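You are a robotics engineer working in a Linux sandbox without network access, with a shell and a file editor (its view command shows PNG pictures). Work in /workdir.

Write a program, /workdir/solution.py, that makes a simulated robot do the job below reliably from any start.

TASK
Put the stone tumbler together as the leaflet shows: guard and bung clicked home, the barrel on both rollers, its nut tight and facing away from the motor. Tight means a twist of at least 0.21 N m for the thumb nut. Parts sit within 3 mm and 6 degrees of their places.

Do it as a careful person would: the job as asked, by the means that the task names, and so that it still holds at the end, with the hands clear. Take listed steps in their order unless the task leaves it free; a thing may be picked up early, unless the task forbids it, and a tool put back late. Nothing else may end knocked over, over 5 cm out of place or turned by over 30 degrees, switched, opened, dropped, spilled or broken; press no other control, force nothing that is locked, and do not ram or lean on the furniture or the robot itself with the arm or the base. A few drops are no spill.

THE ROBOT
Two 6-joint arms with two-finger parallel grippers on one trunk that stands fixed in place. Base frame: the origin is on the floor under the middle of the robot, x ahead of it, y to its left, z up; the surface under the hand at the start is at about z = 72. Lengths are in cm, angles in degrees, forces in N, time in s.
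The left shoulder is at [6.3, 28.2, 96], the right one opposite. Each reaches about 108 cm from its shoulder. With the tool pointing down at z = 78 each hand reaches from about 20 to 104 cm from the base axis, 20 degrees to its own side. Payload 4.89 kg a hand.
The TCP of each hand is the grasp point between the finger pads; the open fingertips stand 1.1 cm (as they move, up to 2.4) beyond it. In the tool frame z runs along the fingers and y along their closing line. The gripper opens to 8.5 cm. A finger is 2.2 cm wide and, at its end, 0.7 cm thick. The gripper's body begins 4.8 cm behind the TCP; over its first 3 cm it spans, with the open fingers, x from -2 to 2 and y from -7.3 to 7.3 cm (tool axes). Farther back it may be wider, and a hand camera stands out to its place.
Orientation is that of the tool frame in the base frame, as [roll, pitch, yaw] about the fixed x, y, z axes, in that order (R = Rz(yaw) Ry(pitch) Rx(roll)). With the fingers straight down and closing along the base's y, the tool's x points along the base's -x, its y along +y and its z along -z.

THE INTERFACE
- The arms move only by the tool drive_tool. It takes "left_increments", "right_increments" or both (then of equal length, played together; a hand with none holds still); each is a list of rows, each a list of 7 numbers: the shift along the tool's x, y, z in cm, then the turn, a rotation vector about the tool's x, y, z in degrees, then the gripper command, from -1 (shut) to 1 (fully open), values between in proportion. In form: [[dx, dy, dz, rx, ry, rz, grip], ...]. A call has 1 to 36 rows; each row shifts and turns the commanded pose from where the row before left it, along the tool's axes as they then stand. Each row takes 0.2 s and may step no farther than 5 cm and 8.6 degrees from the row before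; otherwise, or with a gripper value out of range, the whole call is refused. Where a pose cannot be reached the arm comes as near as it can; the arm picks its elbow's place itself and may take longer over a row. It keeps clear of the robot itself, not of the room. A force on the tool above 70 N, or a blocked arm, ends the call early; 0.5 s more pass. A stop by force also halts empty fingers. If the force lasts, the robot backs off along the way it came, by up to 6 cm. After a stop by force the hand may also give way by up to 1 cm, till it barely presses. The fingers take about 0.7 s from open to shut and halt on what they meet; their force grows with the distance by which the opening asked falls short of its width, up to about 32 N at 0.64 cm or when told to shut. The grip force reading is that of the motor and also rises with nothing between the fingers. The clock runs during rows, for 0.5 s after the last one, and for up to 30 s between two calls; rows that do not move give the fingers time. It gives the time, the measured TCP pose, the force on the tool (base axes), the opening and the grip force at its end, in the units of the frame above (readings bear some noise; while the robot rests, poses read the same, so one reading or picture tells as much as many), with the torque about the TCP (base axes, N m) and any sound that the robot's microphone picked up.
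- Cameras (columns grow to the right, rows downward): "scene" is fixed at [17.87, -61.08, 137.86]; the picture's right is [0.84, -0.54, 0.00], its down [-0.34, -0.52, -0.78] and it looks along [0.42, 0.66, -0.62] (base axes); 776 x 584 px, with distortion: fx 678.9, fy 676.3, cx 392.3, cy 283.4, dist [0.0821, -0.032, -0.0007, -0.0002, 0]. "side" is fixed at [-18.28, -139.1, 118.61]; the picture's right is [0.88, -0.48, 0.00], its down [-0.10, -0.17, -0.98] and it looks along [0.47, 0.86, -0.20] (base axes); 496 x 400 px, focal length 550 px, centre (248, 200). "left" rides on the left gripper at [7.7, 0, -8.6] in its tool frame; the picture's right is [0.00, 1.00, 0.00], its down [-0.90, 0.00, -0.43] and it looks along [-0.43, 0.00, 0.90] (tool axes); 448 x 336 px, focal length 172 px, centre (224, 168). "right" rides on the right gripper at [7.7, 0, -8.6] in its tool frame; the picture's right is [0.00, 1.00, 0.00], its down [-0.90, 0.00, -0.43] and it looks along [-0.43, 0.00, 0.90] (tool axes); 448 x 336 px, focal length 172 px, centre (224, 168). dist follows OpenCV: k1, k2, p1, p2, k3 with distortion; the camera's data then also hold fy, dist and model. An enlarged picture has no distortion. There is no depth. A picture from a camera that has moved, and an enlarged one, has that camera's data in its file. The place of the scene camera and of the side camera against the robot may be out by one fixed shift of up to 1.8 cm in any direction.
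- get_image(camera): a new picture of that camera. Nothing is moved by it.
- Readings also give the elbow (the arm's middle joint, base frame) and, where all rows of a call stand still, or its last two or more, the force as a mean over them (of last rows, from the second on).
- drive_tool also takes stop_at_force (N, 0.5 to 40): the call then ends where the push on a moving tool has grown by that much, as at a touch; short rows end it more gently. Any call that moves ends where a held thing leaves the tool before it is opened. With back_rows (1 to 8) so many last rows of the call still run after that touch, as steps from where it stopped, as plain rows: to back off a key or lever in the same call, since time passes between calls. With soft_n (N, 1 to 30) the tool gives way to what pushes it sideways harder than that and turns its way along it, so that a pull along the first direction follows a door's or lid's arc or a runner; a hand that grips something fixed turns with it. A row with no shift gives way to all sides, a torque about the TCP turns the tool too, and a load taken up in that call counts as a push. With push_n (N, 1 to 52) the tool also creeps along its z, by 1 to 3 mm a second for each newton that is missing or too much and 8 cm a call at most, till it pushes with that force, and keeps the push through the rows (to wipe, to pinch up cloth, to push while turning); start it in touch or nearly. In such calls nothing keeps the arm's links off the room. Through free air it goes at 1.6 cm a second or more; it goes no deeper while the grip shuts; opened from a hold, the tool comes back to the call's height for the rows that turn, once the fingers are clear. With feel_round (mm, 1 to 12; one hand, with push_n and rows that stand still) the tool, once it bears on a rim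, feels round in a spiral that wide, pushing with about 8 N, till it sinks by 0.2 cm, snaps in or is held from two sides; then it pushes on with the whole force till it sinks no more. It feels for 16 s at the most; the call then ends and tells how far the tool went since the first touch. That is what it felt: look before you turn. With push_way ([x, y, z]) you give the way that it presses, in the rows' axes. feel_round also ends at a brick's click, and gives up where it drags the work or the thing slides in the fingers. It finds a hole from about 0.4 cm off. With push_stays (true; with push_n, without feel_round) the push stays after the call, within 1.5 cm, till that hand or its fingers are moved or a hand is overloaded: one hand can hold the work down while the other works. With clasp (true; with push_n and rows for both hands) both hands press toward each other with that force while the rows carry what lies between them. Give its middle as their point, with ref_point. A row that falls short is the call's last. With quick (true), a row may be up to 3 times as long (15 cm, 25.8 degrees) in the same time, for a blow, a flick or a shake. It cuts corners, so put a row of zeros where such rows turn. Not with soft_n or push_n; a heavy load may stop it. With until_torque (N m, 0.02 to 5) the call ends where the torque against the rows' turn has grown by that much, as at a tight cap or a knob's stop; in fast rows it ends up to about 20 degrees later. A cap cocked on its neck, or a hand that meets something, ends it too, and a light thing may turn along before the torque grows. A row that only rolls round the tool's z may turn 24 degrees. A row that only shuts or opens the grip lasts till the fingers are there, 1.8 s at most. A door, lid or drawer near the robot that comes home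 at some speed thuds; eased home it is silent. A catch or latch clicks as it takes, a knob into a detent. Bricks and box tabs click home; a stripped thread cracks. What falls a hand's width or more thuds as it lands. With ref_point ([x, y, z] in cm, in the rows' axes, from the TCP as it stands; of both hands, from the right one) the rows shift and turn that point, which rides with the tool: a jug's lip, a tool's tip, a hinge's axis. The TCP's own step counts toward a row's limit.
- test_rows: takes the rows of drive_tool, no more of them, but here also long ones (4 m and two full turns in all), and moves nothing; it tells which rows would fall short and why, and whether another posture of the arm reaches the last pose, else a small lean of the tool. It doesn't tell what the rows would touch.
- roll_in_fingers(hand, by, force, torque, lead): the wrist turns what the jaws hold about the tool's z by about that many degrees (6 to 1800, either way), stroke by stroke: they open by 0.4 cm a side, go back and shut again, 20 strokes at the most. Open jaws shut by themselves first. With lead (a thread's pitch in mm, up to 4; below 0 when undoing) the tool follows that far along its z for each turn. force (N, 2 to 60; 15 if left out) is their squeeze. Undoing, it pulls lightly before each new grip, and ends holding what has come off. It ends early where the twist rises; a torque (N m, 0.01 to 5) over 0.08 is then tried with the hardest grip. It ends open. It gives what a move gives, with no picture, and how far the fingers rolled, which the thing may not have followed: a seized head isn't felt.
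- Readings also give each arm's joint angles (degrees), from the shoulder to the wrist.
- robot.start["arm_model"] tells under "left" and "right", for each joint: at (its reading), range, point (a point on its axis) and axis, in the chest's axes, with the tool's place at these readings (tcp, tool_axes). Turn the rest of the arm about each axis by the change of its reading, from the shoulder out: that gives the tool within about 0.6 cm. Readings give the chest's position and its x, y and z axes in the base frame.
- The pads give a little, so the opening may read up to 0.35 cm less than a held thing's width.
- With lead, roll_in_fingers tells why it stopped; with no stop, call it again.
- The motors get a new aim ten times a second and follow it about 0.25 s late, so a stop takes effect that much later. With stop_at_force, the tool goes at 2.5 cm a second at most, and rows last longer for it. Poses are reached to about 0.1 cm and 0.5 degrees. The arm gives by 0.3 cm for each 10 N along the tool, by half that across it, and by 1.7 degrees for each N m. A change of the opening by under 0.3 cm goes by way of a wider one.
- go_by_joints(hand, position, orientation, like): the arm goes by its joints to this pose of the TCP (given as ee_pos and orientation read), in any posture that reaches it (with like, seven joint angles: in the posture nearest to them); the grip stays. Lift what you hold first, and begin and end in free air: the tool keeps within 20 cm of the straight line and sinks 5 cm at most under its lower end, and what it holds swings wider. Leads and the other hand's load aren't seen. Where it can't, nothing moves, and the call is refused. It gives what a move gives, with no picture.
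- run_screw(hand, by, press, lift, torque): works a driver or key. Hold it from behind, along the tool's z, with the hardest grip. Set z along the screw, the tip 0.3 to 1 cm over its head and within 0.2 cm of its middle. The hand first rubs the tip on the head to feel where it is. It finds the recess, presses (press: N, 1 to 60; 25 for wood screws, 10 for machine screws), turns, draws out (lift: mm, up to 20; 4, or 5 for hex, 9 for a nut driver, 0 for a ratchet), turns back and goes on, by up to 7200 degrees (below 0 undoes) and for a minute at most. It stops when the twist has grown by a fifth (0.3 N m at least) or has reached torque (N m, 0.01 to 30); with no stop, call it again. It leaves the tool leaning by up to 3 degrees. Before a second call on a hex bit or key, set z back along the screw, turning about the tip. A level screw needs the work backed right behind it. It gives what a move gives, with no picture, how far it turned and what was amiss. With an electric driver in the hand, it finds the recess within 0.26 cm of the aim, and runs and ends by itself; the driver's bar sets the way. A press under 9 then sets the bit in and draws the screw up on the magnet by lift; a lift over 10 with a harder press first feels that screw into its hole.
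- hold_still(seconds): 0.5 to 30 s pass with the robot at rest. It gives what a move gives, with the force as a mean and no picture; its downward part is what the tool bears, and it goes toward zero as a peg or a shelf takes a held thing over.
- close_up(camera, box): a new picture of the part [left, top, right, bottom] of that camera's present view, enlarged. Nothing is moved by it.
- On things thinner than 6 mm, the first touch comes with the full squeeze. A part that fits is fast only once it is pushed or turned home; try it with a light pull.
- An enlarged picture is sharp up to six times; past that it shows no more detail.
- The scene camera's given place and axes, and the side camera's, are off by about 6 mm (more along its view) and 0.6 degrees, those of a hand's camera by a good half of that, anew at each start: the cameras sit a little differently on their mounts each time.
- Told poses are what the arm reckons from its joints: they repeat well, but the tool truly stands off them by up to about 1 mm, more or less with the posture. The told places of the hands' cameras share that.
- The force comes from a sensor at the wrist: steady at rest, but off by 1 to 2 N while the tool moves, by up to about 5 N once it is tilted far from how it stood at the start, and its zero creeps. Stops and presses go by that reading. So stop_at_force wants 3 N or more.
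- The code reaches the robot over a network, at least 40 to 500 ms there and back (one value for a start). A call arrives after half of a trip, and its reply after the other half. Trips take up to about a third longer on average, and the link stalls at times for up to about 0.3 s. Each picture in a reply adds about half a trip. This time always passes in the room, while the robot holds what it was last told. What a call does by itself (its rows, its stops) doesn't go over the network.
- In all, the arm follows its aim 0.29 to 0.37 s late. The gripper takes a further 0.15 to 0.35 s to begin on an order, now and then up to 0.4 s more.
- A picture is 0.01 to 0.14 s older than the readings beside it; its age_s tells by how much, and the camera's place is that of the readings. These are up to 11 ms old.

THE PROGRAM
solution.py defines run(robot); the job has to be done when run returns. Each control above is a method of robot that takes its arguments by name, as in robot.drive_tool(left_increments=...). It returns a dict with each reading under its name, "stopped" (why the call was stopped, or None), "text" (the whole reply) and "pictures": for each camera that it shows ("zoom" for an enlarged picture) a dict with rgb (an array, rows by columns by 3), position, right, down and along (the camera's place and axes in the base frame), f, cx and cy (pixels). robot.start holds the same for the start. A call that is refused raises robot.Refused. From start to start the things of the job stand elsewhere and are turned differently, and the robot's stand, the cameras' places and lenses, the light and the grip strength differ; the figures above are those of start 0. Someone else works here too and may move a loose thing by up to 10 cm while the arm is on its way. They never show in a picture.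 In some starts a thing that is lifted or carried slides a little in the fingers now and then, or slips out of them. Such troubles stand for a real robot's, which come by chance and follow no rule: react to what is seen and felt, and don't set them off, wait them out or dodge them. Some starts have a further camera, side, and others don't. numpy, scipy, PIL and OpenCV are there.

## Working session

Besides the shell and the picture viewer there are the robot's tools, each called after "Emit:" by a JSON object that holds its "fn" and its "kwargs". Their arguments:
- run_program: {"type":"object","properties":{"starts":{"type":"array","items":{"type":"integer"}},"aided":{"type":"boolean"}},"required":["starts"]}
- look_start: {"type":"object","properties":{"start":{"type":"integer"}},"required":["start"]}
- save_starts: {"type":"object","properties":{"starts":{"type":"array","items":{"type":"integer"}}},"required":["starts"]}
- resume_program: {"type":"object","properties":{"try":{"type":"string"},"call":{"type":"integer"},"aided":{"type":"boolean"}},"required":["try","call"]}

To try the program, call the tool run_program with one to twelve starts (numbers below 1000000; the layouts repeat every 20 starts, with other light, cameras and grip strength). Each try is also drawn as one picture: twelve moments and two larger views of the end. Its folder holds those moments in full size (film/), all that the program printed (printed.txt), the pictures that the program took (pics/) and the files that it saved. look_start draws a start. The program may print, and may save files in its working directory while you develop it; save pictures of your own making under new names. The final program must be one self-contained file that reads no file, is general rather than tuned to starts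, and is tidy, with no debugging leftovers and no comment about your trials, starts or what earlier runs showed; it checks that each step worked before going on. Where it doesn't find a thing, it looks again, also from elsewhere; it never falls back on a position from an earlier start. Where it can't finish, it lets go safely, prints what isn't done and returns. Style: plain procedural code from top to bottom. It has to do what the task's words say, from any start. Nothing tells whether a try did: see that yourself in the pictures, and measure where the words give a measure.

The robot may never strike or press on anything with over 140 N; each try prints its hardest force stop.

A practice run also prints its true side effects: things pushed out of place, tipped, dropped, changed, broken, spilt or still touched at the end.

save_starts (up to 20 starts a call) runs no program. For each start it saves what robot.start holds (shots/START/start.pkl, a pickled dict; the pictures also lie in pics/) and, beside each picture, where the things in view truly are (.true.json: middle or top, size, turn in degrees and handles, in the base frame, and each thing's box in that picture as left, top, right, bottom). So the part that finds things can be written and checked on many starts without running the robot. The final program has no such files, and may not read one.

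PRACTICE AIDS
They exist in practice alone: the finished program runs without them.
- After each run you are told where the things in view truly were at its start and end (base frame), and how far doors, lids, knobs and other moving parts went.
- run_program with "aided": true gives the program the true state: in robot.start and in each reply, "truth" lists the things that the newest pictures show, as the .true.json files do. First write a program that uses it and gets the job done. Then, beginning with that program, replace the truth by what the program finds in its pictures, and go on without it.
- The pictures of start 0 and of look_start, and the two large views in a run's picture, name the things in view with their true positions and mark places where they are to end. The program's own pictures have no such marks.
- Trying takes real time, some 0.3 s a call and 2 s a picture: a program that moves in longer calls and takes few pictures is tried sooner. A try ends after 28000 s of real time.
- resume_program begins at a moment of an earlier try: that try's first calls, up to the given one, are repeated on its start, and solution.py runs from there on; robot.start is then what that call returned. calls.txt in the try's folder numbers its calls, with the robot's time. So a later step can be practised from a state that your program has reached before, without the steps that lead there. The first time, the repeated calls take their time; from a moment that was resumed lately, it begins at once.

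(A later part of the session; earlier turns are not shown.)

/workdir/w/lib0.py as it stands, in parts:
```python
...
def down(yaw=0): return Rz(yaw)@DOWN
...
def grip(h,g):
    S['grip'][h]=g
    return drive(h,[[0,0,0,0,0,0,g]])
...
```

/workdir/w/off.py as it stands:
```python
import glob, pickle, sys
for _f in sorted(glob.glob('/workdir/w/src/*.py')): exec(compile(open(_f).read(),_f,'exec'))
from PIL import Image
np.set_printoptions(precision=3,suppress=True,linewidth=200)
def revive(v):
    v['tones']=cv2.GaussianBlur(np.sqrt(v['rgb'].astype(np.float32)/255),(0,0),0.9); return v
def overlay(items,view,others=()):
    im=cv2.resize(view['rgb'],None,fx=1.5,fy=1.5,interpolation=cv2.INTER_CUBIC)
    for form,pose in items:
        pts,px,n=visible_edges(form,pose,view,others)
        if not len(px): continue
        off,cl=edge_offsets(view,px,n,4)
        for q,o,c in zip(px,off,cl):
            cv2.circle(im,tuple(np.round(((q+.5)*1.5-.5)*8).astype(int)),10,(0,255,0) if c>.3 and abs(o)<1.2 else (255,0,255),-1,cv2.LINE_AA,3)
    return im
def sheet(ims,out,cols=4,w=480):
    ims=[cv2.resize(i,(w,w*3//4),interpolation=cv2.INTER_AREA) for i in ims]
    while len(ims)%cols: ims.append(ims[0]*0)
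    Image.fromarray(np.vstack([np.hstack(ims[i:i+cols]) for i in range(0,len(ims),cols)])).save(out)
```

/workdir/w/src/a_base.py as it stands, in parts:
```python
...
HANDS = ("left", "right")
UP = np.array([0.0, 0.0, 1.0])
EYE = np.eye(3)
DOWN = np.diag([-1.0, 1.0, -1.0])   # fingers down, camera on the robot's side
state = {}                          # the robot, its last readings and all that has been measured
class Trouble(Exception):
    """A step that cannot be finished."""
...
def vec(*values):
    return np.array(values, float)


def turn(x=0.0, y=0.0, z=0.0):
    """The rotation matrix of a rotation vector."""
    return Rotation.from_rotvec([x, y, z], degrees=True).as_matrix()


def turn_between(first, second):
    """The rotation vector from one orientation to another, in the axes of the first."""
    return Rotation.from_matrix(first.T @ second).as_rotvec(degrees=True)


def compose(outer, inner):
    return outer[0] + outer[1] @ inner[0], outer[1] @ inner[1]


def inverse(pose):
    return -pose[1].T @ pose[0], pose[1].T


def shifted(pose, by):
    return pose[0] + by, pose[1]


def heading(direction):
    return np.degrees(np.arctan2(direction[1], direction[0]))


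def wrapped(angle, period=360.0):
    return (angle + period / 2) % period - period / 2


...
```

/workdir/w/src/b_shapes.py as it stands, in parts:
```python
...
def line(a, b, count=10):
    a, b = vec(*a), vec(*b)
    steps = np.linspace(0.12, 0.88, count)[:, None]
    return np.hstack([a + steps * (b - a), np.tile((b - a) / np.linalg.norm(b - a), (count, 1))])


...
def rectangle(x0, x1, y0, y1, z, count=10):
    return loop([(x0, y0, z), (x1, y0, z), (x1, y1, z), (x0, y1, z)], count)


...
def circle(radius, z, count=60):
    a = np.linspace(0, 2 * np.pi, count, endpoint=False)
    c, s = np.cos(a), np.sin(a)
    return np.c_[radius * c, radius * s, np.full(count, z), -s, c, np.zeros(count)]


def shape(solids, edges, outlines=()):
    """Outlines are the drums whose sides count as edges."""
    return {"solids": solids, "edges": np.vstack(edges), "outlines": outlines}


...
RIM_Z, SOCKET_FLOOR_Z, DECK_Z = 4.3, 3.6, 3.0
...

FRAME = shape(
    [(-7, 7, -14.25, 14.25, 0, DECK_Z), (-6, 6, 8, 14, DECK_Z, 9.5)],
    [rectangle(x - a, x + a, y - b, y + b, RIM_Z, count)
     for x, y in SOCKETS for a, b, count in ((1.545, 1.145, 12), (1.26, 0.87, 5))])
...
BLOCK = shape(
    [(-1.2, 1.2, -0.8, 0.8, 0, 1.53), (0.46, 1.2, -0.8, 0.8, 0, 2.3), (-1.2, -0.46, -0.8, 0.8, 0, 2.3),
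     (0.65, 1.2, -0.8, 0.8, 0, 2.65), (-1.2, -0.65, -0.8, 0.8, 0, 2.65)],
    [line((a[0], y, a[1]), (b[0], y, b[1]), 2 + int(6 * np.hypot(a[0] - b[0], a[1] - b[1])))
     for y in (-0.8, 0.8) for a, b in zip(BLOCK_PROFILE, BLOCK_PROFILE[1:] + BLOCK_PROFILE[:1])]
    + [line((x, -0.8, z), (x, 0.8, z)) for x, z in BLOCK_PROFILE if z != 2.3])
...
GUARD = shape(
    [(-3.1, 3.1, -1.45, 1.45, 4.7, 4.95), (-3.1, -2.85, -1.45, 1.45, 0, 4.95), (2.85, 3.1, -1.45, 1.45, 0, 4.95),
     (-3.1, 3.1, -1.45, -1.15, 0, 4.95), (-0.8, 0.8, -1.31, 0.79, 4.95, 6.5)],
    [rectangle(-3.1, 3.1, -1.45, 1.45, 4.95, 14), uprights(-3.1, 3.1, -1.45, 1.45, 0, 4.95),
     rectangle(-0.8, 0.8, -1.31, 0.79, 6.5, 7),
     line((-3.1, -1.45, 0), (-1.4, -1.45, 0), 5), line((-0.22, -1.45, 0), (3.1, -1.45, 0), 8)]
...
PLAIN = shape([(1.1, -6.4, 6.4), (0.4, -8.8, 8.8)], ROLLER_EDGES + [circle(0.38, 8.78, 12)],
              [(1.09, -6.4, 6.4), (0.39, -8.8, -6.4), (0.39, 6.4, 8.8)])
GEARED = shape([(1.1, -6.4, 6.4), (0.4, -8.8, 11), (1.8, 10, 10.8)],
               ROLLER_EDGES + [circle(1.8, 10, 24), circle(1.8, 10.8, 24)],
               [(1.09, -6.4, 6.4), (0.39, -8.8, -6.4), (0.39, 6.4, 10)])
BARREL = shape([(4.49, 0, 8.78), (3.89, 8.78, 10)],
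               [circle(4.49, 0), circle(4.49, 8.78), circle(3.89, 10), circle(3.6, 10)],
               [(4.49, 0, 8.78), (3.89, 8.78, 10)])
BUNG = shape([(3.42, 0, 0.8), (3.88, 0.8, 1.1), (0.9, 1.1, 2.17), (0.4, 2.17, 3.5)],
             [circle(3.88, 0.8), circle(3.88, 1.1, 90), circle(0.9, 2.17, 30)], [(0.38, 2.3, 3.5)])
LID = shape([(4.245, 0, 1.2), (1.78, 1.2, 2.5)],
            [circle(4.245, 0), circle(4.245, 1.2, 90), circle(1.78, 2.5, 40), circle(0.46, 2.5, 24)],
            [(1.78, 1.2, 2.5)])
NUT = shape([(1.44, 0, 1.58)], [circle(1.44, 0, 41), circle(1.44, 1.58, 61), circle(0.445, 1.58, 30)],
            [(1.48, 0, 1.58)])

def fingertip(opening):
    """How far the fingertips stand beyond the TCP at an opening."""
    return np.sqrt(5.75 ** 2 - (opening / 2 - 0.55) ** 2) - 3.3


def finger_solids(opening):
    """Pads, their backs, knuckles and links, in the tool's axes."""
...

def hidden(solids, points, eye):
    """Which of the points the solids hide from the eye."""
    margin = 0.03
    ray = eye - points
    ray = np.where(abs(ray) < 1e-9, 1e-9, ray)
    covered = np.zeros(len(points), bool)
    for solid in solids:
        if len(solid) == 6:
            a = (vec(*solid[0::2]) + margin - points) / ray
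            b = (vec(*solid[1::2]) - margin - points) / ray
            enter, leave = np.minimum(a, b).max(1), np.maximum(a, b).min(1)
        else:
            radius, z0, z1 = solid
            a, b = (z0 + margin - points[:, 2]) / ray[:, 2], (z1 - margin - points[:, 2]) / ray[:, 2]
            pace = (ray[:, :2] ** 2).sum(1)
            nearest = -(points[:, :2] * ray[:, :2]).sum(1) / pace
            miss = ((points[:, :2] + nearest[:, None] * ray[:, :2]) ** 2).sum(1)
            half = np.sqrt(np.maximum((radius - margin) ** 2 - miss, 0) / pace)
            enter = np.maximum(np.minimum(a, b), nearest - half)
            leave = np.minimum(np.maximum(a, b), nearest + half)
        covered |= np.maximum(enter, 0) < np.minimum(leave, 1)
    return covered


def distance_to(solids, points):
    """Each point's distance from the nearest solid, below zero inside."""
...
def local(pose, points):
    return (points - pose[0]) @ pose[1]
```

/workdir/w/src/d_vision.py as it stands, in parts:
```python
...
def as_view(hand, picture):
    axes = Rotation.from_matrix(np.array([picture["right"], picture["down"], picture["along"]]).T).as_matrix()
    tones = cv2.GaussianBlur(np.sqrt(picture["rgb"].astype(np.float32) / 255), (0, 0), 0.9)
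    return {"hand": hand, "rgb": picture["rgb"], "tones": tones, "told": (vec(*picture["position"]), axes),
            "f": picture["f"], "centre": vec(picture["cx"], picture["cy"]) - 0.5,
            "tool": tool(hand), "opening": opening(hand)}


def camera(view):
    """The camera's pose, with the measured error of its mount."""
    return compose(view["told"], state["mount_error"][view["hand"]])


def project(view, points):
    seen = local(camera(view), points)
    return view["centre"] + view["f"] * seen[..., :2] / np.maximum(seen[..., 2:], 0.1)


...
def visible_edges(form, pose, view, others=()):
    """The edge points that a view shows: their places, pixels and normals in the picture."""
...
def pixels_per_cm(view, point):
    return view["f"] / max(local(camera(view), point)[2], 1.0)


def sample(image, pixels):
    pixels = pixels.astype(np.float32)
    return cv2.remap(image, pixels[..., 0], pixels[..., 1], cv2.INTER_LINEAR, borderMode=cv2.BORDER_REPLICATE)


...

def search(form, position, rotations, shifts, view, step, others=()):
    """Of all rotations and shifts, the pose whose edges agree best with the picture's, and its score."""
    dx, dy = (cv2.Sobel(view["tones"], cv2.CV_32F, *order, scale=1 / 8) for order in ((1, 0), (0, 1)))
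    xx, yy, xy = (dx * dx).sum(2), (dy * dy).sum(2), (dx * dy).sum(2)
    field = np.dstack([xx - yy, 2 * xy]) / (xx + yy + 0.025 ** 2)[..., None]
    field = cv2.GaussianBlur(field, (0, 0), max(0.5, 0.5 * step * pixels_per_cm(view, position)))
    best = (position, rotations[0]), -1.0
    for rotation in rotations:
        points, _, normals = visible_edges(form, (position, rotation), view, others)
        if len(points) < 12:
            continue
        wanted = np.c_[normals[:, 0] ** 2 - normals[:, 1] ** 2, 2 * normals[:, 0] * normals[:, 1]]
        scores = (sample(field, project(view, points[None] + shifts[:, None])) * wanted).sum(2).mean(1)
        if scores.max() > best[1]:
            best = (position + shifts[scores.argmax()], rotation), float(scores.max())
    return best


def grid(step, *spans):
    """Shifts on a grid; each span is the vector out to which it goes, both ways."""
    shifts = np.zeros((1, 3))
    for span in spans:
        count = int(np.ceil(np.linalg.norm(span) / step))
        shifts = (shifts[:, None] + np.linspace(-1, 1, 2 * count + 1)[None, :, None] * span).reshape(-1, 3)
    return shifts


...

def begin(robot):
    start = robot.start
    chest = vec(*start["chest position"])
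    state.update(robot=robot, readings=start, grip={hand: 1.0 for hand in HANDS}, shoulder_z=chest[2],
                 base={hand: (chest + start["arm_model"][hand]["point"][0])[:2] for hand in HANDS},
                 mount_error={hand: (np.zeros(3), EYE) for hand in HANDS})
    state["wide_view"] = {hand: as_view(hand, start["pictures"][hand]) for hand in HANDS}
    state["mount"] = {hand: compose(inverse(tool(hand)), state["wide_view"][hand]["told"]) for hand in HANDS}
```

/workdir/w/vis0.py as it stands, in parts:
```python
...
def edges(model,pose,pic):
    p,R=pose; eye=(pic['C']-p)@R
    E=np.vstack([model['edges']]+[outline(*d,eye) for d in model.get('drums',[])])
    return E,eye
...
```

View /workdir/w/m1.png

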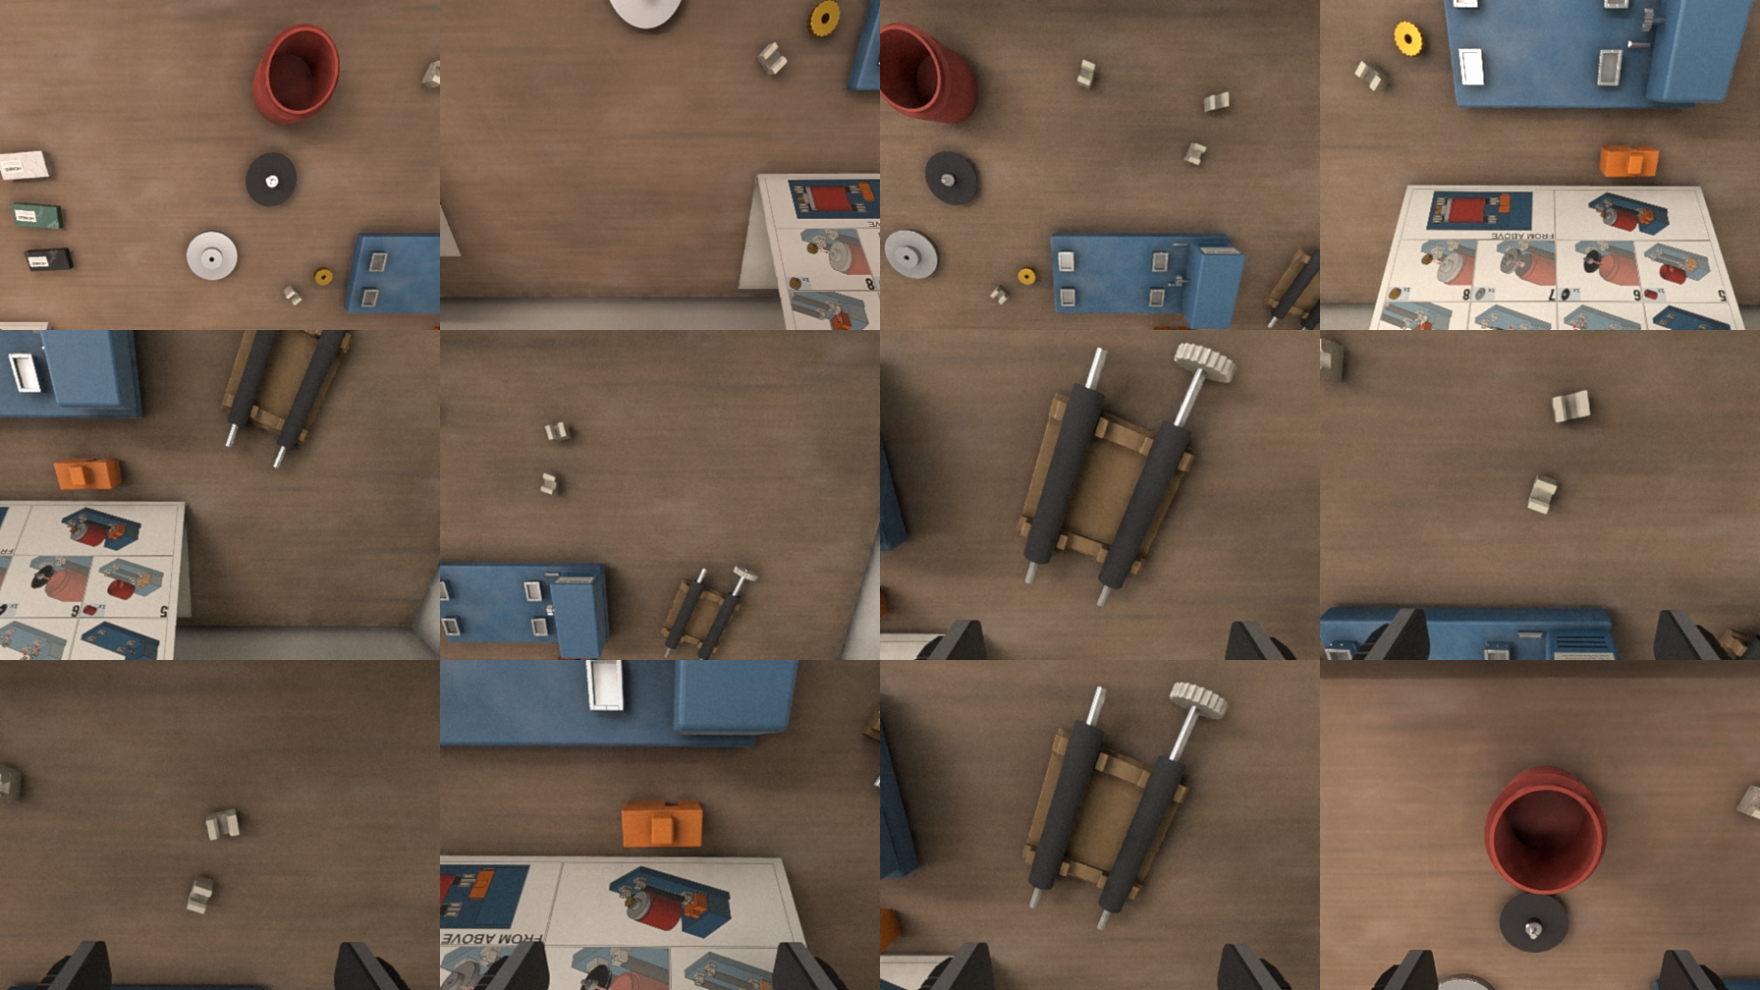

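```bash
cd /workdir; python - <<'E'
import re
p='w/src/d_vision.py'; s=open(p).read()
old=s[s.index('def search('):s.index('def grid(')]
new='''def search(form, poses, shifts, view, step, others=()):
    """Of all poses and shifts, the pose whose edges agree best with the picture's, and its score."""
    dx, dy = (cv2.Sobel(view["tones"], cv2.CV_32F, *order, scale=1 / 8) for order in ((1, 0), (0, 1)))
    xx, yy, xy = (dx * dx).sum(2), (dy * dy).sum(2), (dx * dy).sum(2)
    field = np.dstack([xx - yy, 2 * xy]) / (xx + yy + 0.025 ** 2)[..., None]
    field = cv2.GaussianBlur(field, (0, 0), max(0.5, 0.5 * step * pixels_per_cm(view, poses[0][0])))
    field[[0, -1]] = field[:, [0, -1]] = 0
    best = poses[0], -1.0
    for pose in poses:
        points, _, normals = visible_edges(form, pose, view, others)
        if len(points) < 12:
            continue
        wanted = np.c_[normals[:, 0] ** 2 - normals[:, 1] ** 2, 2 * normals[:, 0] * normals[:, 1]]
        scores = (sample(field, project(view, points[None] + shifts[:, None])) * wanted).sum(2).mean(1)
        if scores.max() > best[1]:
            best = shifted(pose, shifts[scores.argmax()]), float(scores.max())
    return best


'''
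s=s.replace(old,new)
s=s[:s.index('def begin(')].rstrip()+'\n'
open(p,'w').write(s)

p='w/src/b_shapes.py'; s=open(p).read()
s=s.replace('''def shape(solids, edges, outlines=()):
    """Outlines are the drums whose sides count as edges."""
    return {"solids": solids, "edges": np.vstack(edges), "outlines": outlines}
''','''def skin(solids, step):
    """Points on the surfaces of solids."""
    points = []
    for solid in solids:
        spans = [np.linspace(a, b, 2 + int((b - a) / step)) for a, b in zip(solid[-2::-2], solid[::-2])][::-1]
        if len(solid) == 6:
            cells = np.stack(np.meshgrid(*spans), -1).reshape(-1, 3)
            points.append(cells[((cells == solid[0::2]) | (cells == solid[1::2])).any(1)])
        else:
            points += [circle(solid[0], z, 4 + int(6 * solid[0] / step))[:, :3] for z in spans[0]]
    return np.vstack(points)


def shape(solids, edges, outlines=()):
    """Outlines are the drums whose sides count as edges."""
    points = skin(solids, 0.8)
    middle = (points.min(0) + points.max(0)).round(1) / 2
    return {"solids": solids, "edges": np.vstack(edges), "outlines": outlines, "skin": points,
            "middle": middle, "radius": np.linalg.norm(points - middle, axis=1).max()}
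''')
s=s.replace('''FRAME = shape(
    [(-7, 7, -14.25, 14.25, 0, DECK_Z), (-6, 6, 8, 14, DECK_Z, 9.5)],
''','''FRAME = shape(
    [(-7, 7, -14.25, 14.25, 0, DECK_Z), (-6, 6, 8, 14, DECK_Z, 9.5)],
''')
s=s.replace('''

def fingertip(opening):''','''
CRADLE = shape([(-5.5, 5.5, -5.5, 5.5, 0, 0.8), (-5.5, 5.5, 4, 5.5, 0, 2.4), (-5.5, 5.5, -5.5, -4, 0, 2.4)],
               [rectangle(-5.5, 5.5, -5.5, 5.5, 0.8)])
# The leaflet's axes: from the middle of its front edge on the table, z up its leaning face and x into the stand.
LEAFLET_LEAN = 27.0
LEAFLET = shape([(0, 17.5, -21, 21, 0, 12), (0, 14.5, -21, 21, 12, 18), (0, 10, -21, 21, 18, 24), (0, 5, -21, 21, 24, 30)],
                [line((0, -25, 0), (0, 25, 0), 40), line((0, -21, 0), (0, -21, 12), 20), line((0, 21, 0), (0, 21, 12), 20)])

BLOCKS = ["block 1", "block 2", "block 3", "block 4"]
FORMS = {"frame": FRAME, "leaflet": LEAFLET, "cradle": CRADLE, "geared roller": GEARED, "plain roller": PLAIN,
         "guard": GUARD, "barrel": BARREL, "bung": BUNG, "lid": LID, "nut": NUT, **dict.fromkeys(BLOCKS, BLOCK)}


def fingertip(opening):''')
s=s.replace('''

def hidden(solids''','''

def hand_skin(opening):
    """Points on the fingers, the gripper, its camera and the wrist, in the tool's axes."""
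    fingers = finger_solids(opening)
    return np.vstack([skin(fingers[0:4] + fingers[6:10], 0.6),
                      skin(fingers[4:6] + fingers[10:12] + [(4, 10.5, -3, 3, -13, -6.2), (5, -28, -9)], 1.5)])


def hidden(solids''')
s=s.rstrip()+'''


def placed(pose, points):
    return pose[0] + points @ pose[1].T
'''
open(p,'w').write(s)
E
cat > w/src/c_motion.py <<'E'


# ---------------------------------------------------------------- moving the arms

def tool(hand):
    readings = state["readings"]
    return (vec(*readings[hand + "_ee_pos"]),
            Rotation.from_euler("xyz", readings[hand + "_orientation"], degrees=True).as_matrix())


def opening(hand):
    return state["readings"][hand + "_grip_width"]


def force(hand):
    return vec(*state["readings"][hand + "_contact_force"])


def take_readings(readings):
    """Keeps a reply, and carries what the hands hold along."""
    state["readings"] = readings
    for hand, (name, in_hand) in state["held"].items():
        state["poses"][name] = compose(tool(hand), in_hand)


def drive(hand, rows, **options):
    """Plays rows of six numbers with the hand's present grip. Tells why it stopped, if it did."""
    for first in range(0, len(rows), 36):
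        increments = [[*map(float, row), state["grip"][hand]] for row in rows[first:first + 36]]
        take_readings(state["robot"].drive_tool(**{hand + "_increments": increments}, **options))
        if state["readings"]["stopped"]:
            break
    return state["readings"]["stopped"]


def still(count):
    return [np.zeros(6)] * count


def rows_through(poses, pace=4.0, spin=8.0):
    """Rows along straight lines through the poses, starting and ending softly."""
    rows = []
    for (p0, r0), (p1, r1) in zip(poses, poses[1:]):
        rotation = turn_between(r0, r1)
        count = max(1, int(np.ceil(max(np.linalg.norm(p1 - p0) / pace, np.linalg.norm(rotation) / spin))))
        shares = np.ones(count) if count < 2 else np.r_[0.35, 0.65, np.ones(count - 2), 0.65, 0.35]
        for share in shares / count:
            rows.append(np.r_[r0.T @ (p1 - p0) * share, rotation * share])
            r0 = r0 @ turn(*rotation * share)
    return rows


def move(hand, *poses, pace=4.0, exact=False):
    """Moves through the poses and settles at the last; with exact, corrects what is left over."""
    for _ in range(4 if exact else 2):
        stopped = drive(hand, rows_through([tool(hand), *poses], pace) + still(2))
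        if stopped:
            raise Trouble(f"the {hand} arm was stopped: {stopped}")
        poses = poses[-1:]
        off = np.linalg.norm(tool(hand)[0] - poses[0][0])
        askew = np.linalg.norm(turn_between(tool(hand)[1], poses[0][1]))
        if off < (0.025 if exact else 0.25) and askew < (0.25 if exact else 1.0):
            break
    if off > 1.5:
        raise Trouble(f"the {hand} arm cannot reach {np.round(poses[0][0], 1)}")


def feel_to(hand, pose, limit=5.0, pace=0.15):
    """Goes slowly to a pose, unless it meets something. Tells how much of the way is left."""
    drive(hand, rows_through([tool(hand), pose], pace) + still(1), stop_at_force=limit)
    return np.linalg.norm(tool(hand)[0] - pose[0])


def back_off(hand, distance, pace=1.0):
    move(hand, compose(tool(hand), (-distance * UP, EYE)), pace=pace)


def set_opening(hand, width):
    state["grip"][hand] = float(np.clip(width / 4.25 - 1, -1, 1))
    drive(hand, still(1))
    drive(hand, still(2))


def arm_bearing(hand, position):
    """The heading of the arm's plane when the hand points down at a position."""
    span = position[:2] - state["base"][hand]
    aside = np.degrees(np.arcsin(min(1.0, 13.0 / np.linalg.norm(span))))
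    return heading(span) + (aside if hand == "left" else -aside)


def wrist_roll(hand, pose):
    """How far the wrist is turned from the middle of its range at a pose with the fingers about down."""
    return wrapped(heading(pose[1][:, 1]) - 90 - arm_bearing(hand, pose[0]))


def reaches(hand, pose):
    wrist = pose[0] - 24.2 * pose[1][:, 2]
    out = np.sqrt(max(np.sum((wrist[:2] - state["base"][hand]) ** 2) - 13.0 ** 2, 0)) - 10
    return 15 < np.hypot(out, wrist[2] - state["shoulder_z"]) < 79 and abs(wrist_roll(hand, pose)) < 168


def clearance(points, but=()):
    """How near the points come to any known thing."""
    middle = (points.min(0) + points.max(0)) / 2
    size = np.linalg.norm(points - middle, axis=1).max()
    return min([distance_to(FORMS[name]["solids"], local(pose, points)).min()
                for name, pose in state["poses"].items() if name not in but
                and np.linalg.norm(middle_of(name) - middle) < size + FORMS[name]["radius"] + 3] + [3.0])


def middle_of(name):
    return placed(state["poses"][name], FORMS[name]["middle"])


def way_over(hand, pose, height):
    """Up to a height, across and down to a pose, rolling the wrist the way that its range allows."""
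    start = tool(hand)
    first = vec(*start[0][:2], max(start[0][2], height)), start[1]
    last = vec(*pose[0][:2], max(pose[0][2], height)), pose[1]
    rolls = wrist_roll(hand, first), wrist_roll(hand, last)
    if abs(rolls[0] - rolls[1]) < 120:
        return [first, last]
    middle = (first[0] + last[0]) / 2
    return [first, (middle, turn(z=np.mean(rolls) + arm_bearing(hand, middle)) @ DOWN), last]


def travel(hand, pose, exact=False):
    """Goes to a pose over all that stands on the table, with the other arm out of the way."""
    park(HANDS[hand == "left"])
    state["parked"].discard(hand)
    points, but = hand_skin(opening(hand))[::3], []
    if hand in state["held"]:
        name, in_hand = state["held"][hand]
        points, but = np.vstack([points, placed(in_hand, FORMS[name]["skin"])]), [name]
    near = np.linalg.norm((pose[0] - tool(hand)[0])[:2]) < 3
    lowest = 0 if near else TABLE_Z + 11.5 + points[:, 2].max()
    for height in max(lowest, min(pose[0][2], tool(hand)[0][2])) + np.arange(0, 30, 3):
        way = way_over(hand, pose, height)
        passed = [(p0 + share * (p1 - p0), r0 @ turn(*share * turn_between(r0, r1)))
                  for (p0, r0), (p1, r1) in zip(way, way[1:]) for share in np.linspace(0, 1, 16)]
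        if all(clearance(placed(step, points), but) > 1.2 for step in passed):
            break
    move(hand, *way, pose, pace=3.0 if but else 4.0, exact=exact)


def park(hand):
    if hand not in state["parked"]:
        pose = vec(36, 52 if hand == "left" else -52, TABLE_Z + 34), DOWN
        state["parked"].add(hand)
        move(hand, *way_over(hand, pose, pose[0][2] - 4))
E
sed -i 's/^DOWN = np.diag.*/&\nTABLE_Z = 72.0/' w/src/a_base.py
cat > w/src/e_finding.py <<'E'


# ---------------------------------------------------------------- finding things

# By shape: the colour against the table's as bounds on (red over green, green over blue, brightness) in logarithms,
# the height and the radius of the patch that has it.
DARK = (-0.3, -0.07), (-0.3, -0.07), (-2, -0.3)
COLOURS = {"frame": (((-2, -0.28), (-2, -0.2), (-2, 2)), 3.0, 6.5),
           "barrel": (((0.28, 2), (-0.4, 0.22), (-3, 1)), 5.0, 4.0),
           "guard": (((0.15, 2), (0.26, 2), (-2, 2)), 3.5, 2.0),
           "lid": (((-0.3, -0.08), (-0.3, -0.08), (0.2, 2)), 1.2, 3.8),
           "bung": (DARK, 1.0, 3.4), "geared roller": (DARK, 2.5, 1.0), "plain roller": (DARK, 2.5, 1.0),
           "nut": (((-0.15, 0.3), (0.3, 2), (-1, 2)), 1.2, 1.3),
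           **dict.fromkeys(BLOCKS, (((-0.24, -0.055), (-0.16, 0.08), (-0.4, 2)), 1.6, 1.1))}


def tints(view):
    logs = np.log(cv2.GaussianBlur(view["rgb"].astype(np.float32), (0, 0), 1.0) + 4)
    return np.dstack([logs[..., 0] - logs[..., 1], logs[..., 1] - logs[..., 2], logs[..., 1]])


def coloured(view, bounds):
    """Marks the pixels whose colour lies within the bounds."""
    low, high = np.array(bounds).T + state["table_tint"][view["hand"]]
    found = tints(view)
    return ((found > low) & (found < high)).all(2).astype(np.float32)


def screens(*but):
    """All known things, as what may hide an edge."""
    return [(FORMS[name]["solids"], pose) for name, pose in state["poses"].items() if name not in but]


def likely_places(name, views):
    """The places whose colour suits a thing and that nothing known explains, the best first."""
    bounds, height, radius = COLOURS[name]
    step = 0.4
    xs, ys = np.arange(18, 102, step), np.arange(-60, 64, step)
    ground = np.dstack([*np.meshgrid(xs, ys, indexing="ij"), np.full((len(xs), len(ys)), TABLE_Z + height)])
    votes, looks = np.zeros((2, len(xs), len(ys)), np.float32)
    for view in views:
        pixels, eye = project(view, ground), camera(view)[0]
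        shown = ((pixels > 0) & (pixels < vec(*view["rgb"].shape[1::-1]) - 1)).all(2)
        suits = sample(coloured(view, bounds), pixels) * shown
        marked = np.nonzero(suits)
        for solids, where in screens(name) + [(finger_solids(view["opening"]), view["tool"])]:
            covered = hidden(solids, local(where, ground[marked]), local(where, eye), -0.3)
            suits[marked[0][covered], marked[1][covered]] = 0
        weight = shown / np.sum((ground - eye) ** 2, 2) ** 2
        votes, looks = votes + suits * weight, looks + weight
    disc = cv2.getStructuringElement(cv2.MORPH_ELLIPSE, (2 * round(radius / step) + 1,) * 2).astype(np.float32)
    scores = cv2.GaussianBlur(cv2.filter2D(votes / np.maximum(looks, 1e-12), -1, disc / disc.sum()), (0, 0), 1.0)
    if "roller" in name:
        scores = cv2.GaussianBlur(scores, (0, 0), 3 / step) * 3
    places = []
    while scores.max() > 0.2 and len(places) < 6:
        places.append(ground[np.unravel_index(scores.argmax(), scores.shape)])
        scores[np.linalg.norm(ground - places[-1], axis=2) < max(2.5, 1.5 * radius)] = 0
    return places
E
python - <<'E'
p='/workdir/w/src/b_shapes.py'; s=open(p).read()
s=s.replace('''def hidden(solids, points, eye):
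    """Which of the points the solids hide from the eye."""
    margin = 0.03
''','''def hidden(solids, points, eye, margin=0.03):
    """Which of the points the solids, shrunk by the margin, hide from the eye."""
''')
open(p,'w').write(s)
E
cat > w/src/z_run.py <<'E'


# ---------------------------------------------------------------- the job

def begin(robot):
    start = robot.start
    chest = vec(*start["chest position"])
    state.update(robot=robot, readings=start, grip={hand: 1.0 for hand in HANDS}, shoulder_z=chest[2],
                 base={hand: (chest + start["arm_model"][hand]["point"][0])[:2] for hand in HANDS},
                 mount_error={hand: (np.zeros(3), EYE) for hand in HANDS},
                 poses={}, held={}, parked=set(), table_tint={}, frame={}, fitted=[])
    state["wide_view"] = {hand: as_view(hand, start["pictures"][hand]) for hand in HANDS}
    state["mount"] = {hand: compose(inverse(tool(hand)), state["wide_view"][hand]["told"]) for hand in HANDS}
E
cat > w/e2.py <<'E'

import pickle
def run(robot):
    begin(robot)
    D=dict(truth=list(robot.start['truth']),mount=state['mount'],survey=[])
    def keep(v): return {k:x for k,x in v.items() if k!='tones'}
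    for hand,ys in (('right',(-32,)),('left',(0,32))):
        park(HANDS[hand=='left']); state['parked'].discard(hand)
        for i,y in enumerate(ys):
            for x,z,t in ((42,114,0),(58,113,-3),(72,110,-10))[::-1 if i else 1]:
                move(hand,(vec(x,y,z),turn(y=t)@DOWN))
                r=robot.close_up(camera=hand,box=[100,4,348,190])
                D['survey'].append(keep(as_view(hand,r['pictures']['zoom'])))
                for t in r.get('truth',[]):
                    if not any(t['name']==u['name'] and t.get('centre')==u.get('centre') for u in D['truth']): D['truth'].append(t)
    pickle.dump(D,open('data.pkl','wb'))
E
cat w/src/*.py w/e2.py > solution.py; python -c "
exec(open('/workdir/w/off.py').read())
print({k:(len(f['skin']),f['middle'],round(f['radius'],1)) for k,f in FORMS.items()}, len(hand_skin(4)))"
```

```text
{'frame': (2420, array([0.  , 0.  , 4.75]), np.float64(16.6)), 'leaflet': (12042, array([ 8.75,  0.  , 15.  ]), np.float64(27.2)), 'cradle': (814, array([0. , 0. , 1.2]), np.float64(7.9)), 'geared roller': (449, array([ 0. , -0. ,  1.1]), np.float64(9.9)), 'plain roller': (384, array([0., 0., 0.]), np.float64(8.8)), 'guard': (438, array([0.  , 0.  , 3.25]), np.float64(4.7)), 'barrel': (543, array([ 0., -0.,  5.]), np.float64(6.7)), 'bung': (204, array([0.  , 0.  , 1.75]), np.float64(4.0)), 'lid': (156, array([0.  , 0.  , 1.25]), np.float64(4.4)), 'nut': (42, array([0. , 0. , 0.8]), np.float64(1.6)), 'block 1': (188, array([0. , 0. , 1.3]), np.float64(2.0)), 'block 2': (188, array([0. , 0. , 1.3]), np.float64(2.0)), 'block 3': (188, array([0. , 0. , 1.3]), np.float64(2.0)), 'block 4': (188, array([0. , 0. , 1.3]), np.float64(2.0))} 1640
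```

Emit:
{"fn": "run_program", "kwargs": {"starts": [20,25,27,31,32,38], "aided": true}}

```text
start 20: the program ran to its end; ended at 41 s after 20 calls; force stops 0; side effects: none; picture: runs/010_start20/film.png
truly, at the start (base frame, cm): bearing block middle [51.6, 6.8, 73.4], turned -29.0 degrees; bearing block middle [83.1, 5.1, 73.4], turned -167.0 degrees; bearing block middle [55.6, 26.2, 73.4], turned -95.0 degrees; bearing block middle [60.8, -1.8, 73.4], turned 141.0 degrees; geared roller middle [77.1, 41.1, 74.5], turned -108.0 degrees; plain roller middle [76.2, 34.7, 74.5], turned -108.0 degrees; tumbler barrel middle [79.0, -17.7, 77.0], turned -21.0 degrees; barrel lid middle [59.5, -23.5, 73.2], turned -67.0 degrees; gear guard middle [59.8, 33.3, 75.3], turned -47.0 degrees; rubber bung middle [61.1, -9.3, 73.7], turned 4.0 degrees; thumb nut middle [58.1, -36.3, 72.8], turned -14.0 degrees; tumbler frame middle [71.5, 11.3, 76.7], turned -90.0 degrees; roller cradle middle [77.2, 37.8, 73.2], turned -108.0 degrees
truly, at the end (base frame, cm): bearing block middle [51.6, 6.8, 73.4], turned -29.0 degrees; bearing block middle [83.1, 5.1, 73.4], turned -167.0 degrees; bearing block middle [55.6, 26.2, 73.4], turned -95.0 degrees; bearing block middle [60.8, -1.8, 73.4], turned 141.0 degrees; geared roller middle [77.1, 41.1, 74.5], turned -108.0 degrees; plain roller middle [76.2, 34.7, 74.5], turned -108.0 degrees; tumbler barrel middle [79.0, -17.7, 77.0], turned -21.0 degrees; barrel lid middle [59.5, -23.5, 73.2], turned -67.0 degrees; gear guard middle [59.8, 33.3, 75.3], turned -47.0 degrees; rubber bung middle [61.1, -9.3, 73.7], turned 4.0 degrees; thumb nut middle [58.1, -36.3, 72.8], turned -14.0 degrees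; sample mailer left inner wall middle [44.5, -63.3, 72.1], turned to 0.0 degrees (shut 90.0, open 0.0); sample mailer left wall top middle [44.5, -66.5, 72.1], turned to 0.0 degrees (shut 90.0, open 0.0); marble sample middle [54.0, -55.0, 72.8], turned -86.0 degrees; sample mailer left front ear middle [36.1, -70.5, 72.1], turned to -0.0 degrees (shut 90.0, open 0.0); sample mailer left outer wall middle [44.5, -69.7, 72.1], turned to -0.0 degrees (shut 90.0, open 0.0)
truly, parts that move: sample mailer left inner wall turns from 90 (shut) to 0 (open) degrees: 0 at the start, 0 to 0 on the way, 0 at the end; sample mailer left wall top turns from 90 (shut) to 0 (open) degrees: 0 at the start, 0 to 0 on the way, 0 at the end; sample mailer left outer wall turns from 90 (shut) to 0 (open) degrees: -0 at the start, -0 to -0 on the way, -0 at the end; sample mailer left front ear turns from 90 (shut) to 0 (open) degrees: -0 at the start, -0 to -0 on the way, -0 at the end

start 25: the program crashed; ended at 3 s after 1 calls; force stops 0; side effects: none; picture: runs/010_start25/film.png
truly, at the start (base frame, cm): bearing block middle [40.6, 19.2, 73.4], turned 40.0 degrees; bearing block middle [37.3, 15.1, 73.4], turned -89.0 degrees; bearing block middle [71.1, 18.0, 73.4], turned -4.0 degrees; bearing block middle [48.1, -13.7, 73.4], turned -159.0 degrees; geared roller middle [61.0, 33.5, 74.5], turned -117.0 degrees; plain roller middle [59.0, 27.3, 74.5], turned -117.0 degrees; tumbler barrel middle [86.8, -29.7, 77.0], turned -21.0 degrees; barrel lid middle [49.8, -44.9, 73.2], turned 83.0 degrees; gear guard middle [47.9, 16.7, 75.3], turned -175.0 degrees; rubber bung middle [41.8, 2.6, 73.7], turned 126.0 degrees; thumb nut middle [62.1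, -20.8, 72.8], turned 10.0 degrees; roller cradle middle [60.5, 30.2, 73.2], turned -117.0 degrees; tumbler frame middle [61.5, 1.3, 76.7], turned -90.0 degrees; leaflet middle [86.6, 2.1, 85.3], turned -91.0 degrees
truly, at the end (base frame, cm): bearing block middle [40.6, 19.2, 73.4], turned 40.0 degrees; bearing block middle [37.3, 15.1, 73.4], turned -89.0 degrees; bearing block middle [71.1, 18.0, 73.4], turned -4.0 degrees; bearing block middle [48.1, -13.7, 73.4], turned -159.0 degrees; geared roller middle [61.0, 33.5, 74.5], turned -117.0 degrees; plain roller middle [59.0, 27.3, 74.5], turned -117.0 degrees; tumbler barrel middle [86.8, -29.7, 77.0], turned -21.0 degrees; barrel lid middle [49.8, -44.9, 73.2], turned 83.0 degrees; gear guard middle [47.9, 16.7, 75.3], turned -175.0 degrees; rubber bung middle [41.8, 2.6, 73.7], turned 126.0 degrees; thumb nut middle [62.1, -20.8, 72.8], turned 10.0 degrees; tumbler frame middle [61.5, 1.3, 76.7], turned -90.0 degrees; leaflet middle [86.6, 2.1, 85.3], turned -91.0 degrees
Traceback (most recent call last):
  File "solution.py", line 630, in run
    park(HANDS[hand=='left']); state['parked'].discard(hand)
    ~~~~^^^^^^^^^^^^^^^^^^^^^
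  File "solution.py", line 387, in park
    move(hand, *way_over(hand, pose, pose[0][2] - 4))
    ~~~~^^^^^^^^^^^^^^^^^^^^^^^^^^^^^^^^^^^^^^^^^^^^^
  File "solution.py", line 295, in move
    raise Trouble(f"the {hand} arm was stopped: {stopped}")
<run_path>.Trouble: the left arm was stopped: stopped in row 12 (left hand): the arm was blocked (forearm on something outside); the commanded pose is now the measured one

start 27: the program crashed; ended at 4 s after 1 calls; force stops 0; side effects: none; picture: runs/010_start27/film.png
truly, at the start (base frame, cm): bearing block middle [66.7, -17.4, 73.4], turned -174.0 degrees; bearing block middle [39.9, 16.8, 73.4], turned -8.0 degrees; bearing block middle [58.4, -19.9, 73.4], turned 148.0 degrees; bearing block middle [35.5, 11.1, 73.4], turned -172.0 degrees; geared roller middle [55.2, 29.9, 74.5], turned -72.0 degrees; plain roller middle [58.3, 24.2, 74.5], turned -72.0 degrees; tumbler barrel middle [73.7, -31.3, 77.0], turned 75.0 degrees; barrel lid middle [49.6, -37.4, 73.2], turned 23.0 degrees; gear guard middle [46.7, -0.3, 75.3], turned 118.0 degrees; rubber bung middle [45.0, -11.4, 73.7], turned 126.0 degrees; thumb nut middle [56.8, -28.0, 72.8], turned -64.0 degrees; tumbler frame middle [61.5, 1.3, 76.7], turned -90.0 degrees; roller cradle middle [57.3, 27.3, 73.2], turned -72.0 degrees; leaflet middle [81.5, -0.1, 85.3], turned -89.0 degrees; marble sample middle [59.0, -65.0, 72.8], turned -87.0 degrees; marble sample middle [51.5, -65.0, 72.8], turned -95.0 degrees
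truly, at the end (base frame, cm): bearing block middle [66.7, -17.4, 73.4], turned -174.0 degrees; bearing block middle [39.9, 16.8, 73.4], turned -8.0 degrees; bearing block middle [58.4, -19.9, 73.4], turned 148.0 degrees; bearing block middle [35.5, 11.1, 73.4], turned -172.0 degrees; geared roller middle [55.2, 29.9, 74.5], turned -72.0 degrees; plain roller middle [58.3, 24.2, 74.5], turned -72.0 degrees; tumbler barrel middle [73.7, -31.3, 77.0], turned 75.0 degrees; barrel lid middle [49.6, -37.4, 73.2], turned 23.0 degrees; gear guard middle [46.7, -0.3, 75.3], turned 118.0 degrees; rubber bung middle [45.0, -11.4, 73.7], turned 126.0 degrees; thumb nut middle [56.8, -28.0, 72.8], turned -64.0 degrees; marble sample middle [59.0, -65.0, 72.8], turned -87.0 degrees; marble sample middle [51.5, -65.0, 72.8], turned -95.0 degrees
Traceback (most recent call last):
  File "solution.py", line 630, in run
    park(HANDS[hand=='left']); state['parked'].discard(hand)
    ~~~~^^^^^^^^^^^^^^^^^^^^^
  File "solution.py", line 387, in park
    move(hand, *way_over(hand, pose, pose[0][2] - 4))
    ~~~~^^^^^^^^^^^^^^^^^^^^^^^^^^^^^^^^^^^^^^^^^^^^^
  File "solution.py", line 295, in move
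    raise Trouble(f"the {hand} arm was stopped: {stopped}")
<run_path>.Trouble: the left arm was stopped: stopped in row 15 (left hand): the arm was blocked (forearm on something outside); the commanded pose is now the measured one

start 31: the program crashed; ended at 2 s after 1 calls; force stops 0; side effects: none; picture: runs/010_start31/film.png
truly, at the start (base frame, cm): bearing block middle [73.1, 0.7, 73.4], turned 167.0 degrees; bearing block middle [72.7, 10.3, 73.4], turned 43.0 degrees; bearing block middle [46.1, 11.8, 73.4], turned 152.0 degrees; bearing block middle [42.1, -17.8, 73.4], turned -134.0 degrees; geared roller middle [57.8, 30.3, 74.5], turned -97.0 degrees; plain roller middle [58.1, 23.8, 74.5], turned -97.0 degrees; tumbler barrel middle [43.4, -0.9, 77.0], turned -34.0 degrees; barrel lid middle [61.7, -32.0, 73.2], turned 9.0 degrees; gear guard middle [75.4, 33.6, 75.3], turned 82.0 degrees; rubber bung middle [85.4, -30.7, 73.7], turned 47.0 degrees; thumb nut middle [52.8, -18.4, 72.8], turned 179.0 degrees; tumbler frame middle [61.5, 1.3, 76.7], turned -90.0 degrees; roller cradle middle [58.5, 27.1, 73.2], turned -97.0 degrees; leaflet middle [86.8, 0.3, 85.3], turned -90.0 degrees
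truly, at the end (base frame, cm): bearing block middle [73.1, 0.7, 73.4], turned 167.0 degrees; bearing block middle [72.7, 10.3, 73.4], turned 43.0 degrees; bearing block middle [46.1, 11.8, 73.4], turned 152.0 degrees; bearing block middle [42.1, -17.8, 73.4], turned -134.0 degrees; geared roller middle [57.8, 30.3, 74.5], turned -97.0 degrees; plain roller middle [58.1, 23.8, 74.5], turned -97.0 degrees; tumbler barrel middle [43.4, -0.9, 77.0], turned -34.0 degrees; barrel lid middle [61.7, -32.0, 73.2], turned 9.0 degrees; gear guard middle [75.4, 33.6, 75.3], turned 82.0 degrees; rubber bung middle [85.4, -30.7, 73.7], turned 47.0 degrees; thumb nut middle [52.8, -18.4, 72.8], turned 179.0 degrees; tumbler frame middle [61.5, 1.3, 76.7], turned -90.0 degrees; leaflet middle [86.8, 0.3, 85.3], turned -90.0 degrees; roller cradle middle [58.5, 27.1, 73.2], turned -97.0 degrees
Traceback (most recent call last):
  File "solution.py", line 630, in run
    park(HANDS[hand=='left']); state['parked'].discard(hand)
    ~~~~^^^^^^^^^^^^^^^^^^^^^
  File "solution.py", line 387, in park
    move(hand, *way_over(hand, pose, pose[0][2] - 4))
    ~~~~^^^^^^^^^^^^^^^^^^^^^^^^^^^^^^^^^^^^^^^^^^^^^
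  File "solution.py", line 295, in move
    raise Trouble(f"the {hand} arm was stopped: {stopped}")
<run_path>.Trouble: the left arm was stopped: stopped in row 7 (left hand): the arm was blocked; the commanded pose is now the measured one

start 32: the program ran to its end; ended at 40 s after 20 calls; force stops 0; side effects: none; picture: runs/010_start32/film.png
truly, at the start (base frame, cm): bearing block middle [68.4, 11.7, 73.4], turned 114.0 degrees; bearing block middle [68.8, 20.8, 73.4], turned -125.0 degrees; bearing block middle [27.7, 13.8, 73.4], turned 40.0 degrees; bearing block middle [71.6, -20.3, 73.4], turned 116.0 degrees; geared roller middle [46.7, 35.2, 74.5], turned -72.0 degrees; plain roller middle [49.8, 29.4, 74.5], turned -72.0 degrees; tumbler barrel middle [47.9, -31.7, 77.0], turned -33.0 degrees; barrel lid middle [35.4, -9.8, 73.2], turned 102.0 degrees; gear guard middle [41.2, 3.5, 75.3], turned -109.0 degrees; rubber bung middle [50.7, -17.9, 73.7], turned -128.0 degrees; thumb nut middle [75.8, -26.1, 72.8], turned -159.0 degrees; leaflet middle [82.9, 4.0, 85.3], turned -90.0 degrees; tumbler frame middle [56.5, 6.3, 76.7], turned -90.0 degrees; roller cradle middle [48.8, 32.5, 73.2], turned -72.0 degrees
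truly, at the end (base frame, cm): bearing block middle [68.4, 11.7, 73.4], turned 114.0 degrees; bearing block middle [68.8, 20.8, 73.4], turned -125.0 degrees; bearing block middle [27.7, 13.8, 73.4], turned 40.0 degrees; bearing block middle [71.6, -20.3, 73.4], turned 116.0 degrees; geared roller middle [46.7, 35.2, 74.5], turned -72.0 degrees; plain roller middle [49.8, 29.4, 74.5], turned -72.0 degrees; tumbler barrel middle [47.9, -31.7, 77.0], turned -33.0 degrees; barrel lid middle [35.4, -9.8, 73.2], turned 102.0 degrees; gear guard middle [41.2, 3.5, 75.3], turned -109.0 degrees; rubber bung middle [50.7, -17.9, 73.7], turned -128.0 degrees; thumb nut middle [75.8, -26.1, 72.8], turned -159.0 degrees; marble sample middle [39.0, -60.0, 72.8], turned -86.0 degrees; marble sample middle [46.5, -60.0, 72.8], turned -95.0 degrees; sample mailer left inner wall middle [29.5, -68.3, 72.1], turned to 0.0 degrees (shut 90.0, open 0.0); marble sample middle [54.0, -60.0, 72.8], turned -87.0 degrees; sample mailer left wall top middle [29.5, -71.5, 72.1], turned to 0.0 degrees (shut 90.0, open 0.0)
truly, parts that move: sample mailer left inner wall turns from 90 (shut) to 0 (open) degrees: 0 at the start, 0 to 0 on the way, 0 at the end; sample mailer left wall top turns from 90 (shut) to 0 (open) degrees: 0 at the start, 0 to 0 on the way, 0 at the end

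start 38: the program ran to its end; ended at 40 s after 20 calls; force stops 0; side effects: none; picture: runs/010_start38/film.png
truly, at the start (base frame, cm): bearing block middle [48.5, 30.3, 73.4], turned 67.0 degrees; bearing block middle [57.6, -8.6, 73.4], turned 134.0 degrees; bearing block middle [47.7, 5.6, 73.4], turned 103.0 degrees; bearing block middle [53.2, 26.2, 73.4], turned -51.0 degrees; geared roller middle [66.8, 41.1, 74.5], turned -92.0 degrees; plain roller middle [67.7, 34.7, 74.5], turned -92.0 degrees; tumbler barrel middle [87.4, -24.8, 77.0], turned -135.0 degrees; barrel lid middle [68.2, -31.3, 73.2], turned -16.0 degrees; gear guard middle [67.8, 48.9, 75.3], turned 54.0 degrees; rubber bung middle [48.3, 13.3, 73.7], turned -105.0 degrees; thumb nut middle [40.7, 4.6, 72.8], turned 39.0 degrees; roller cradle middle [67.8, 38.0, 73.2], turned -92.0 degrees; tumbler frame middle [66.5, 11.3, 76.7], turned -90.0 degrees
truly, at the end (base frame, cm): bearing block middle [48.5, 30.3, 73.4], turned 67.0 degrees; bearing block middle [57.6, -8.6, 73.4], turned 134.0 degrees; bearing block middle [47.7, 5.6, 73.4], turned 103.0 degrees; bearing block middle [53.2, 26.2, 73.4], turned -51.0 degrees; geared roller middle [66.8, 41.1, 74.5], turned -92.0 degrees; plain roller middle [67.7, 34.7, 74.5], turned -92.0 degrees; tumbler barrel middle [87.4, -24.8, 77.0], turned -135.0 degrees; barrel lid middle [68.2, -31.3, 73.2], turned -16.0 degrees; gear guard middle [67.8, 48.9, 75.3], turned 54.0 degrees; rubber bung middle [48.3, 13.3, 73.7], turned -105.0 degrees; thumb nut middle [40.7, 4.6, 72.8], turned 39.0 degrees; marble sample middle [49.0, -55.0, 72.8], turned -86.0 degrees; sample mailer left inner wall middle [39.5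, -63.3, 72.1], turned to 0.0 degrees (shut 90.0, open 0.0); sample mailer left wall top middle [39.5, -66.5, 72.1], turned to 0.0 degrees (shut 90.0, open 0.0); sample mailer left outer wall middle [39.5, -69.7, 72.1], turned to -0.0 degrees (shut 90.0, open 0.0); sample mailer left front ear middle [31.1, -70.5, 72.1], turned to -0.0 degrees (shut 90.0, open 0.0)
truly, parts that move: sample mailer left inner wall turns from 90 (shut) to 0 (open) degrees: 0 at the start, 0 to 0 on the way, 0 at the end; sample mailer left wall top turns from 90 (shut) to 0 (open) degrees: 0 at the start, 0 to 0 on the way, 0 at the end; sample mailer left outer wall turns from 90 (shut) to 0 (open) degrees: -0 at the start, -0 to -0 on the way, -0 at the end; sample mailer left front ear turns from 90 (shut) to 0 (open) degrees: -0 at the start, -0 to -0 on the way, -0 at the end
```

```bash
cd /workdir; ls runs/010_start25/film | head -20; cat w/montage.py; python w/montage.py w/m1.png 3 600 runs/010_start25/pics/000_scene.png runs/010_start27/pics/000_scene.png runs/010_start31/pics/000_scene.png $(ls runs/010_start25/film/* | tail -1) $(ls runs/010_start27/film/* | tail -1) $(ls runs/010_start31/film/* | tail -1)
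```

```text
00_0s.png
01_0s.png
02_0s.png
03_0s.png
04_0s.png
05_0s.png
06_3s.png
07_3s.png
08_3s.png
09_3s.png
10_3s.png
11_3s.png
import sys
from PIL import Image, ImageDraw
def montage(files, out, cols, w=None, label=True):
    ims=[Image.open(f).convert('RGB') for f in files]
    if w: ims=[i.resize((w,int(i.height*w/i.width)),Image.LANCZOS) for i in ims]
    W=max(i.width for i in ims);H=max(i.height for i in ims)
    rows=(len(ims)+cols-1)//cols
    M=Image.new('RGB',(W*cols,H*rows))
    for k,i in enumerate(ims):
        if label: ImageDraw.Draw(i).text((3,3),'/'.join(files[k].split('/')[-3:]),fill=(255,255,0))
        M.paste(i,((k%cols)*W,(k//cols)*H))
    M.save(out)
if __name__=='__main__':
    montage(sys.argv[4:],sys.argv[1],int(sys.argv[2]),int(sys.argv[3]) or None)
```

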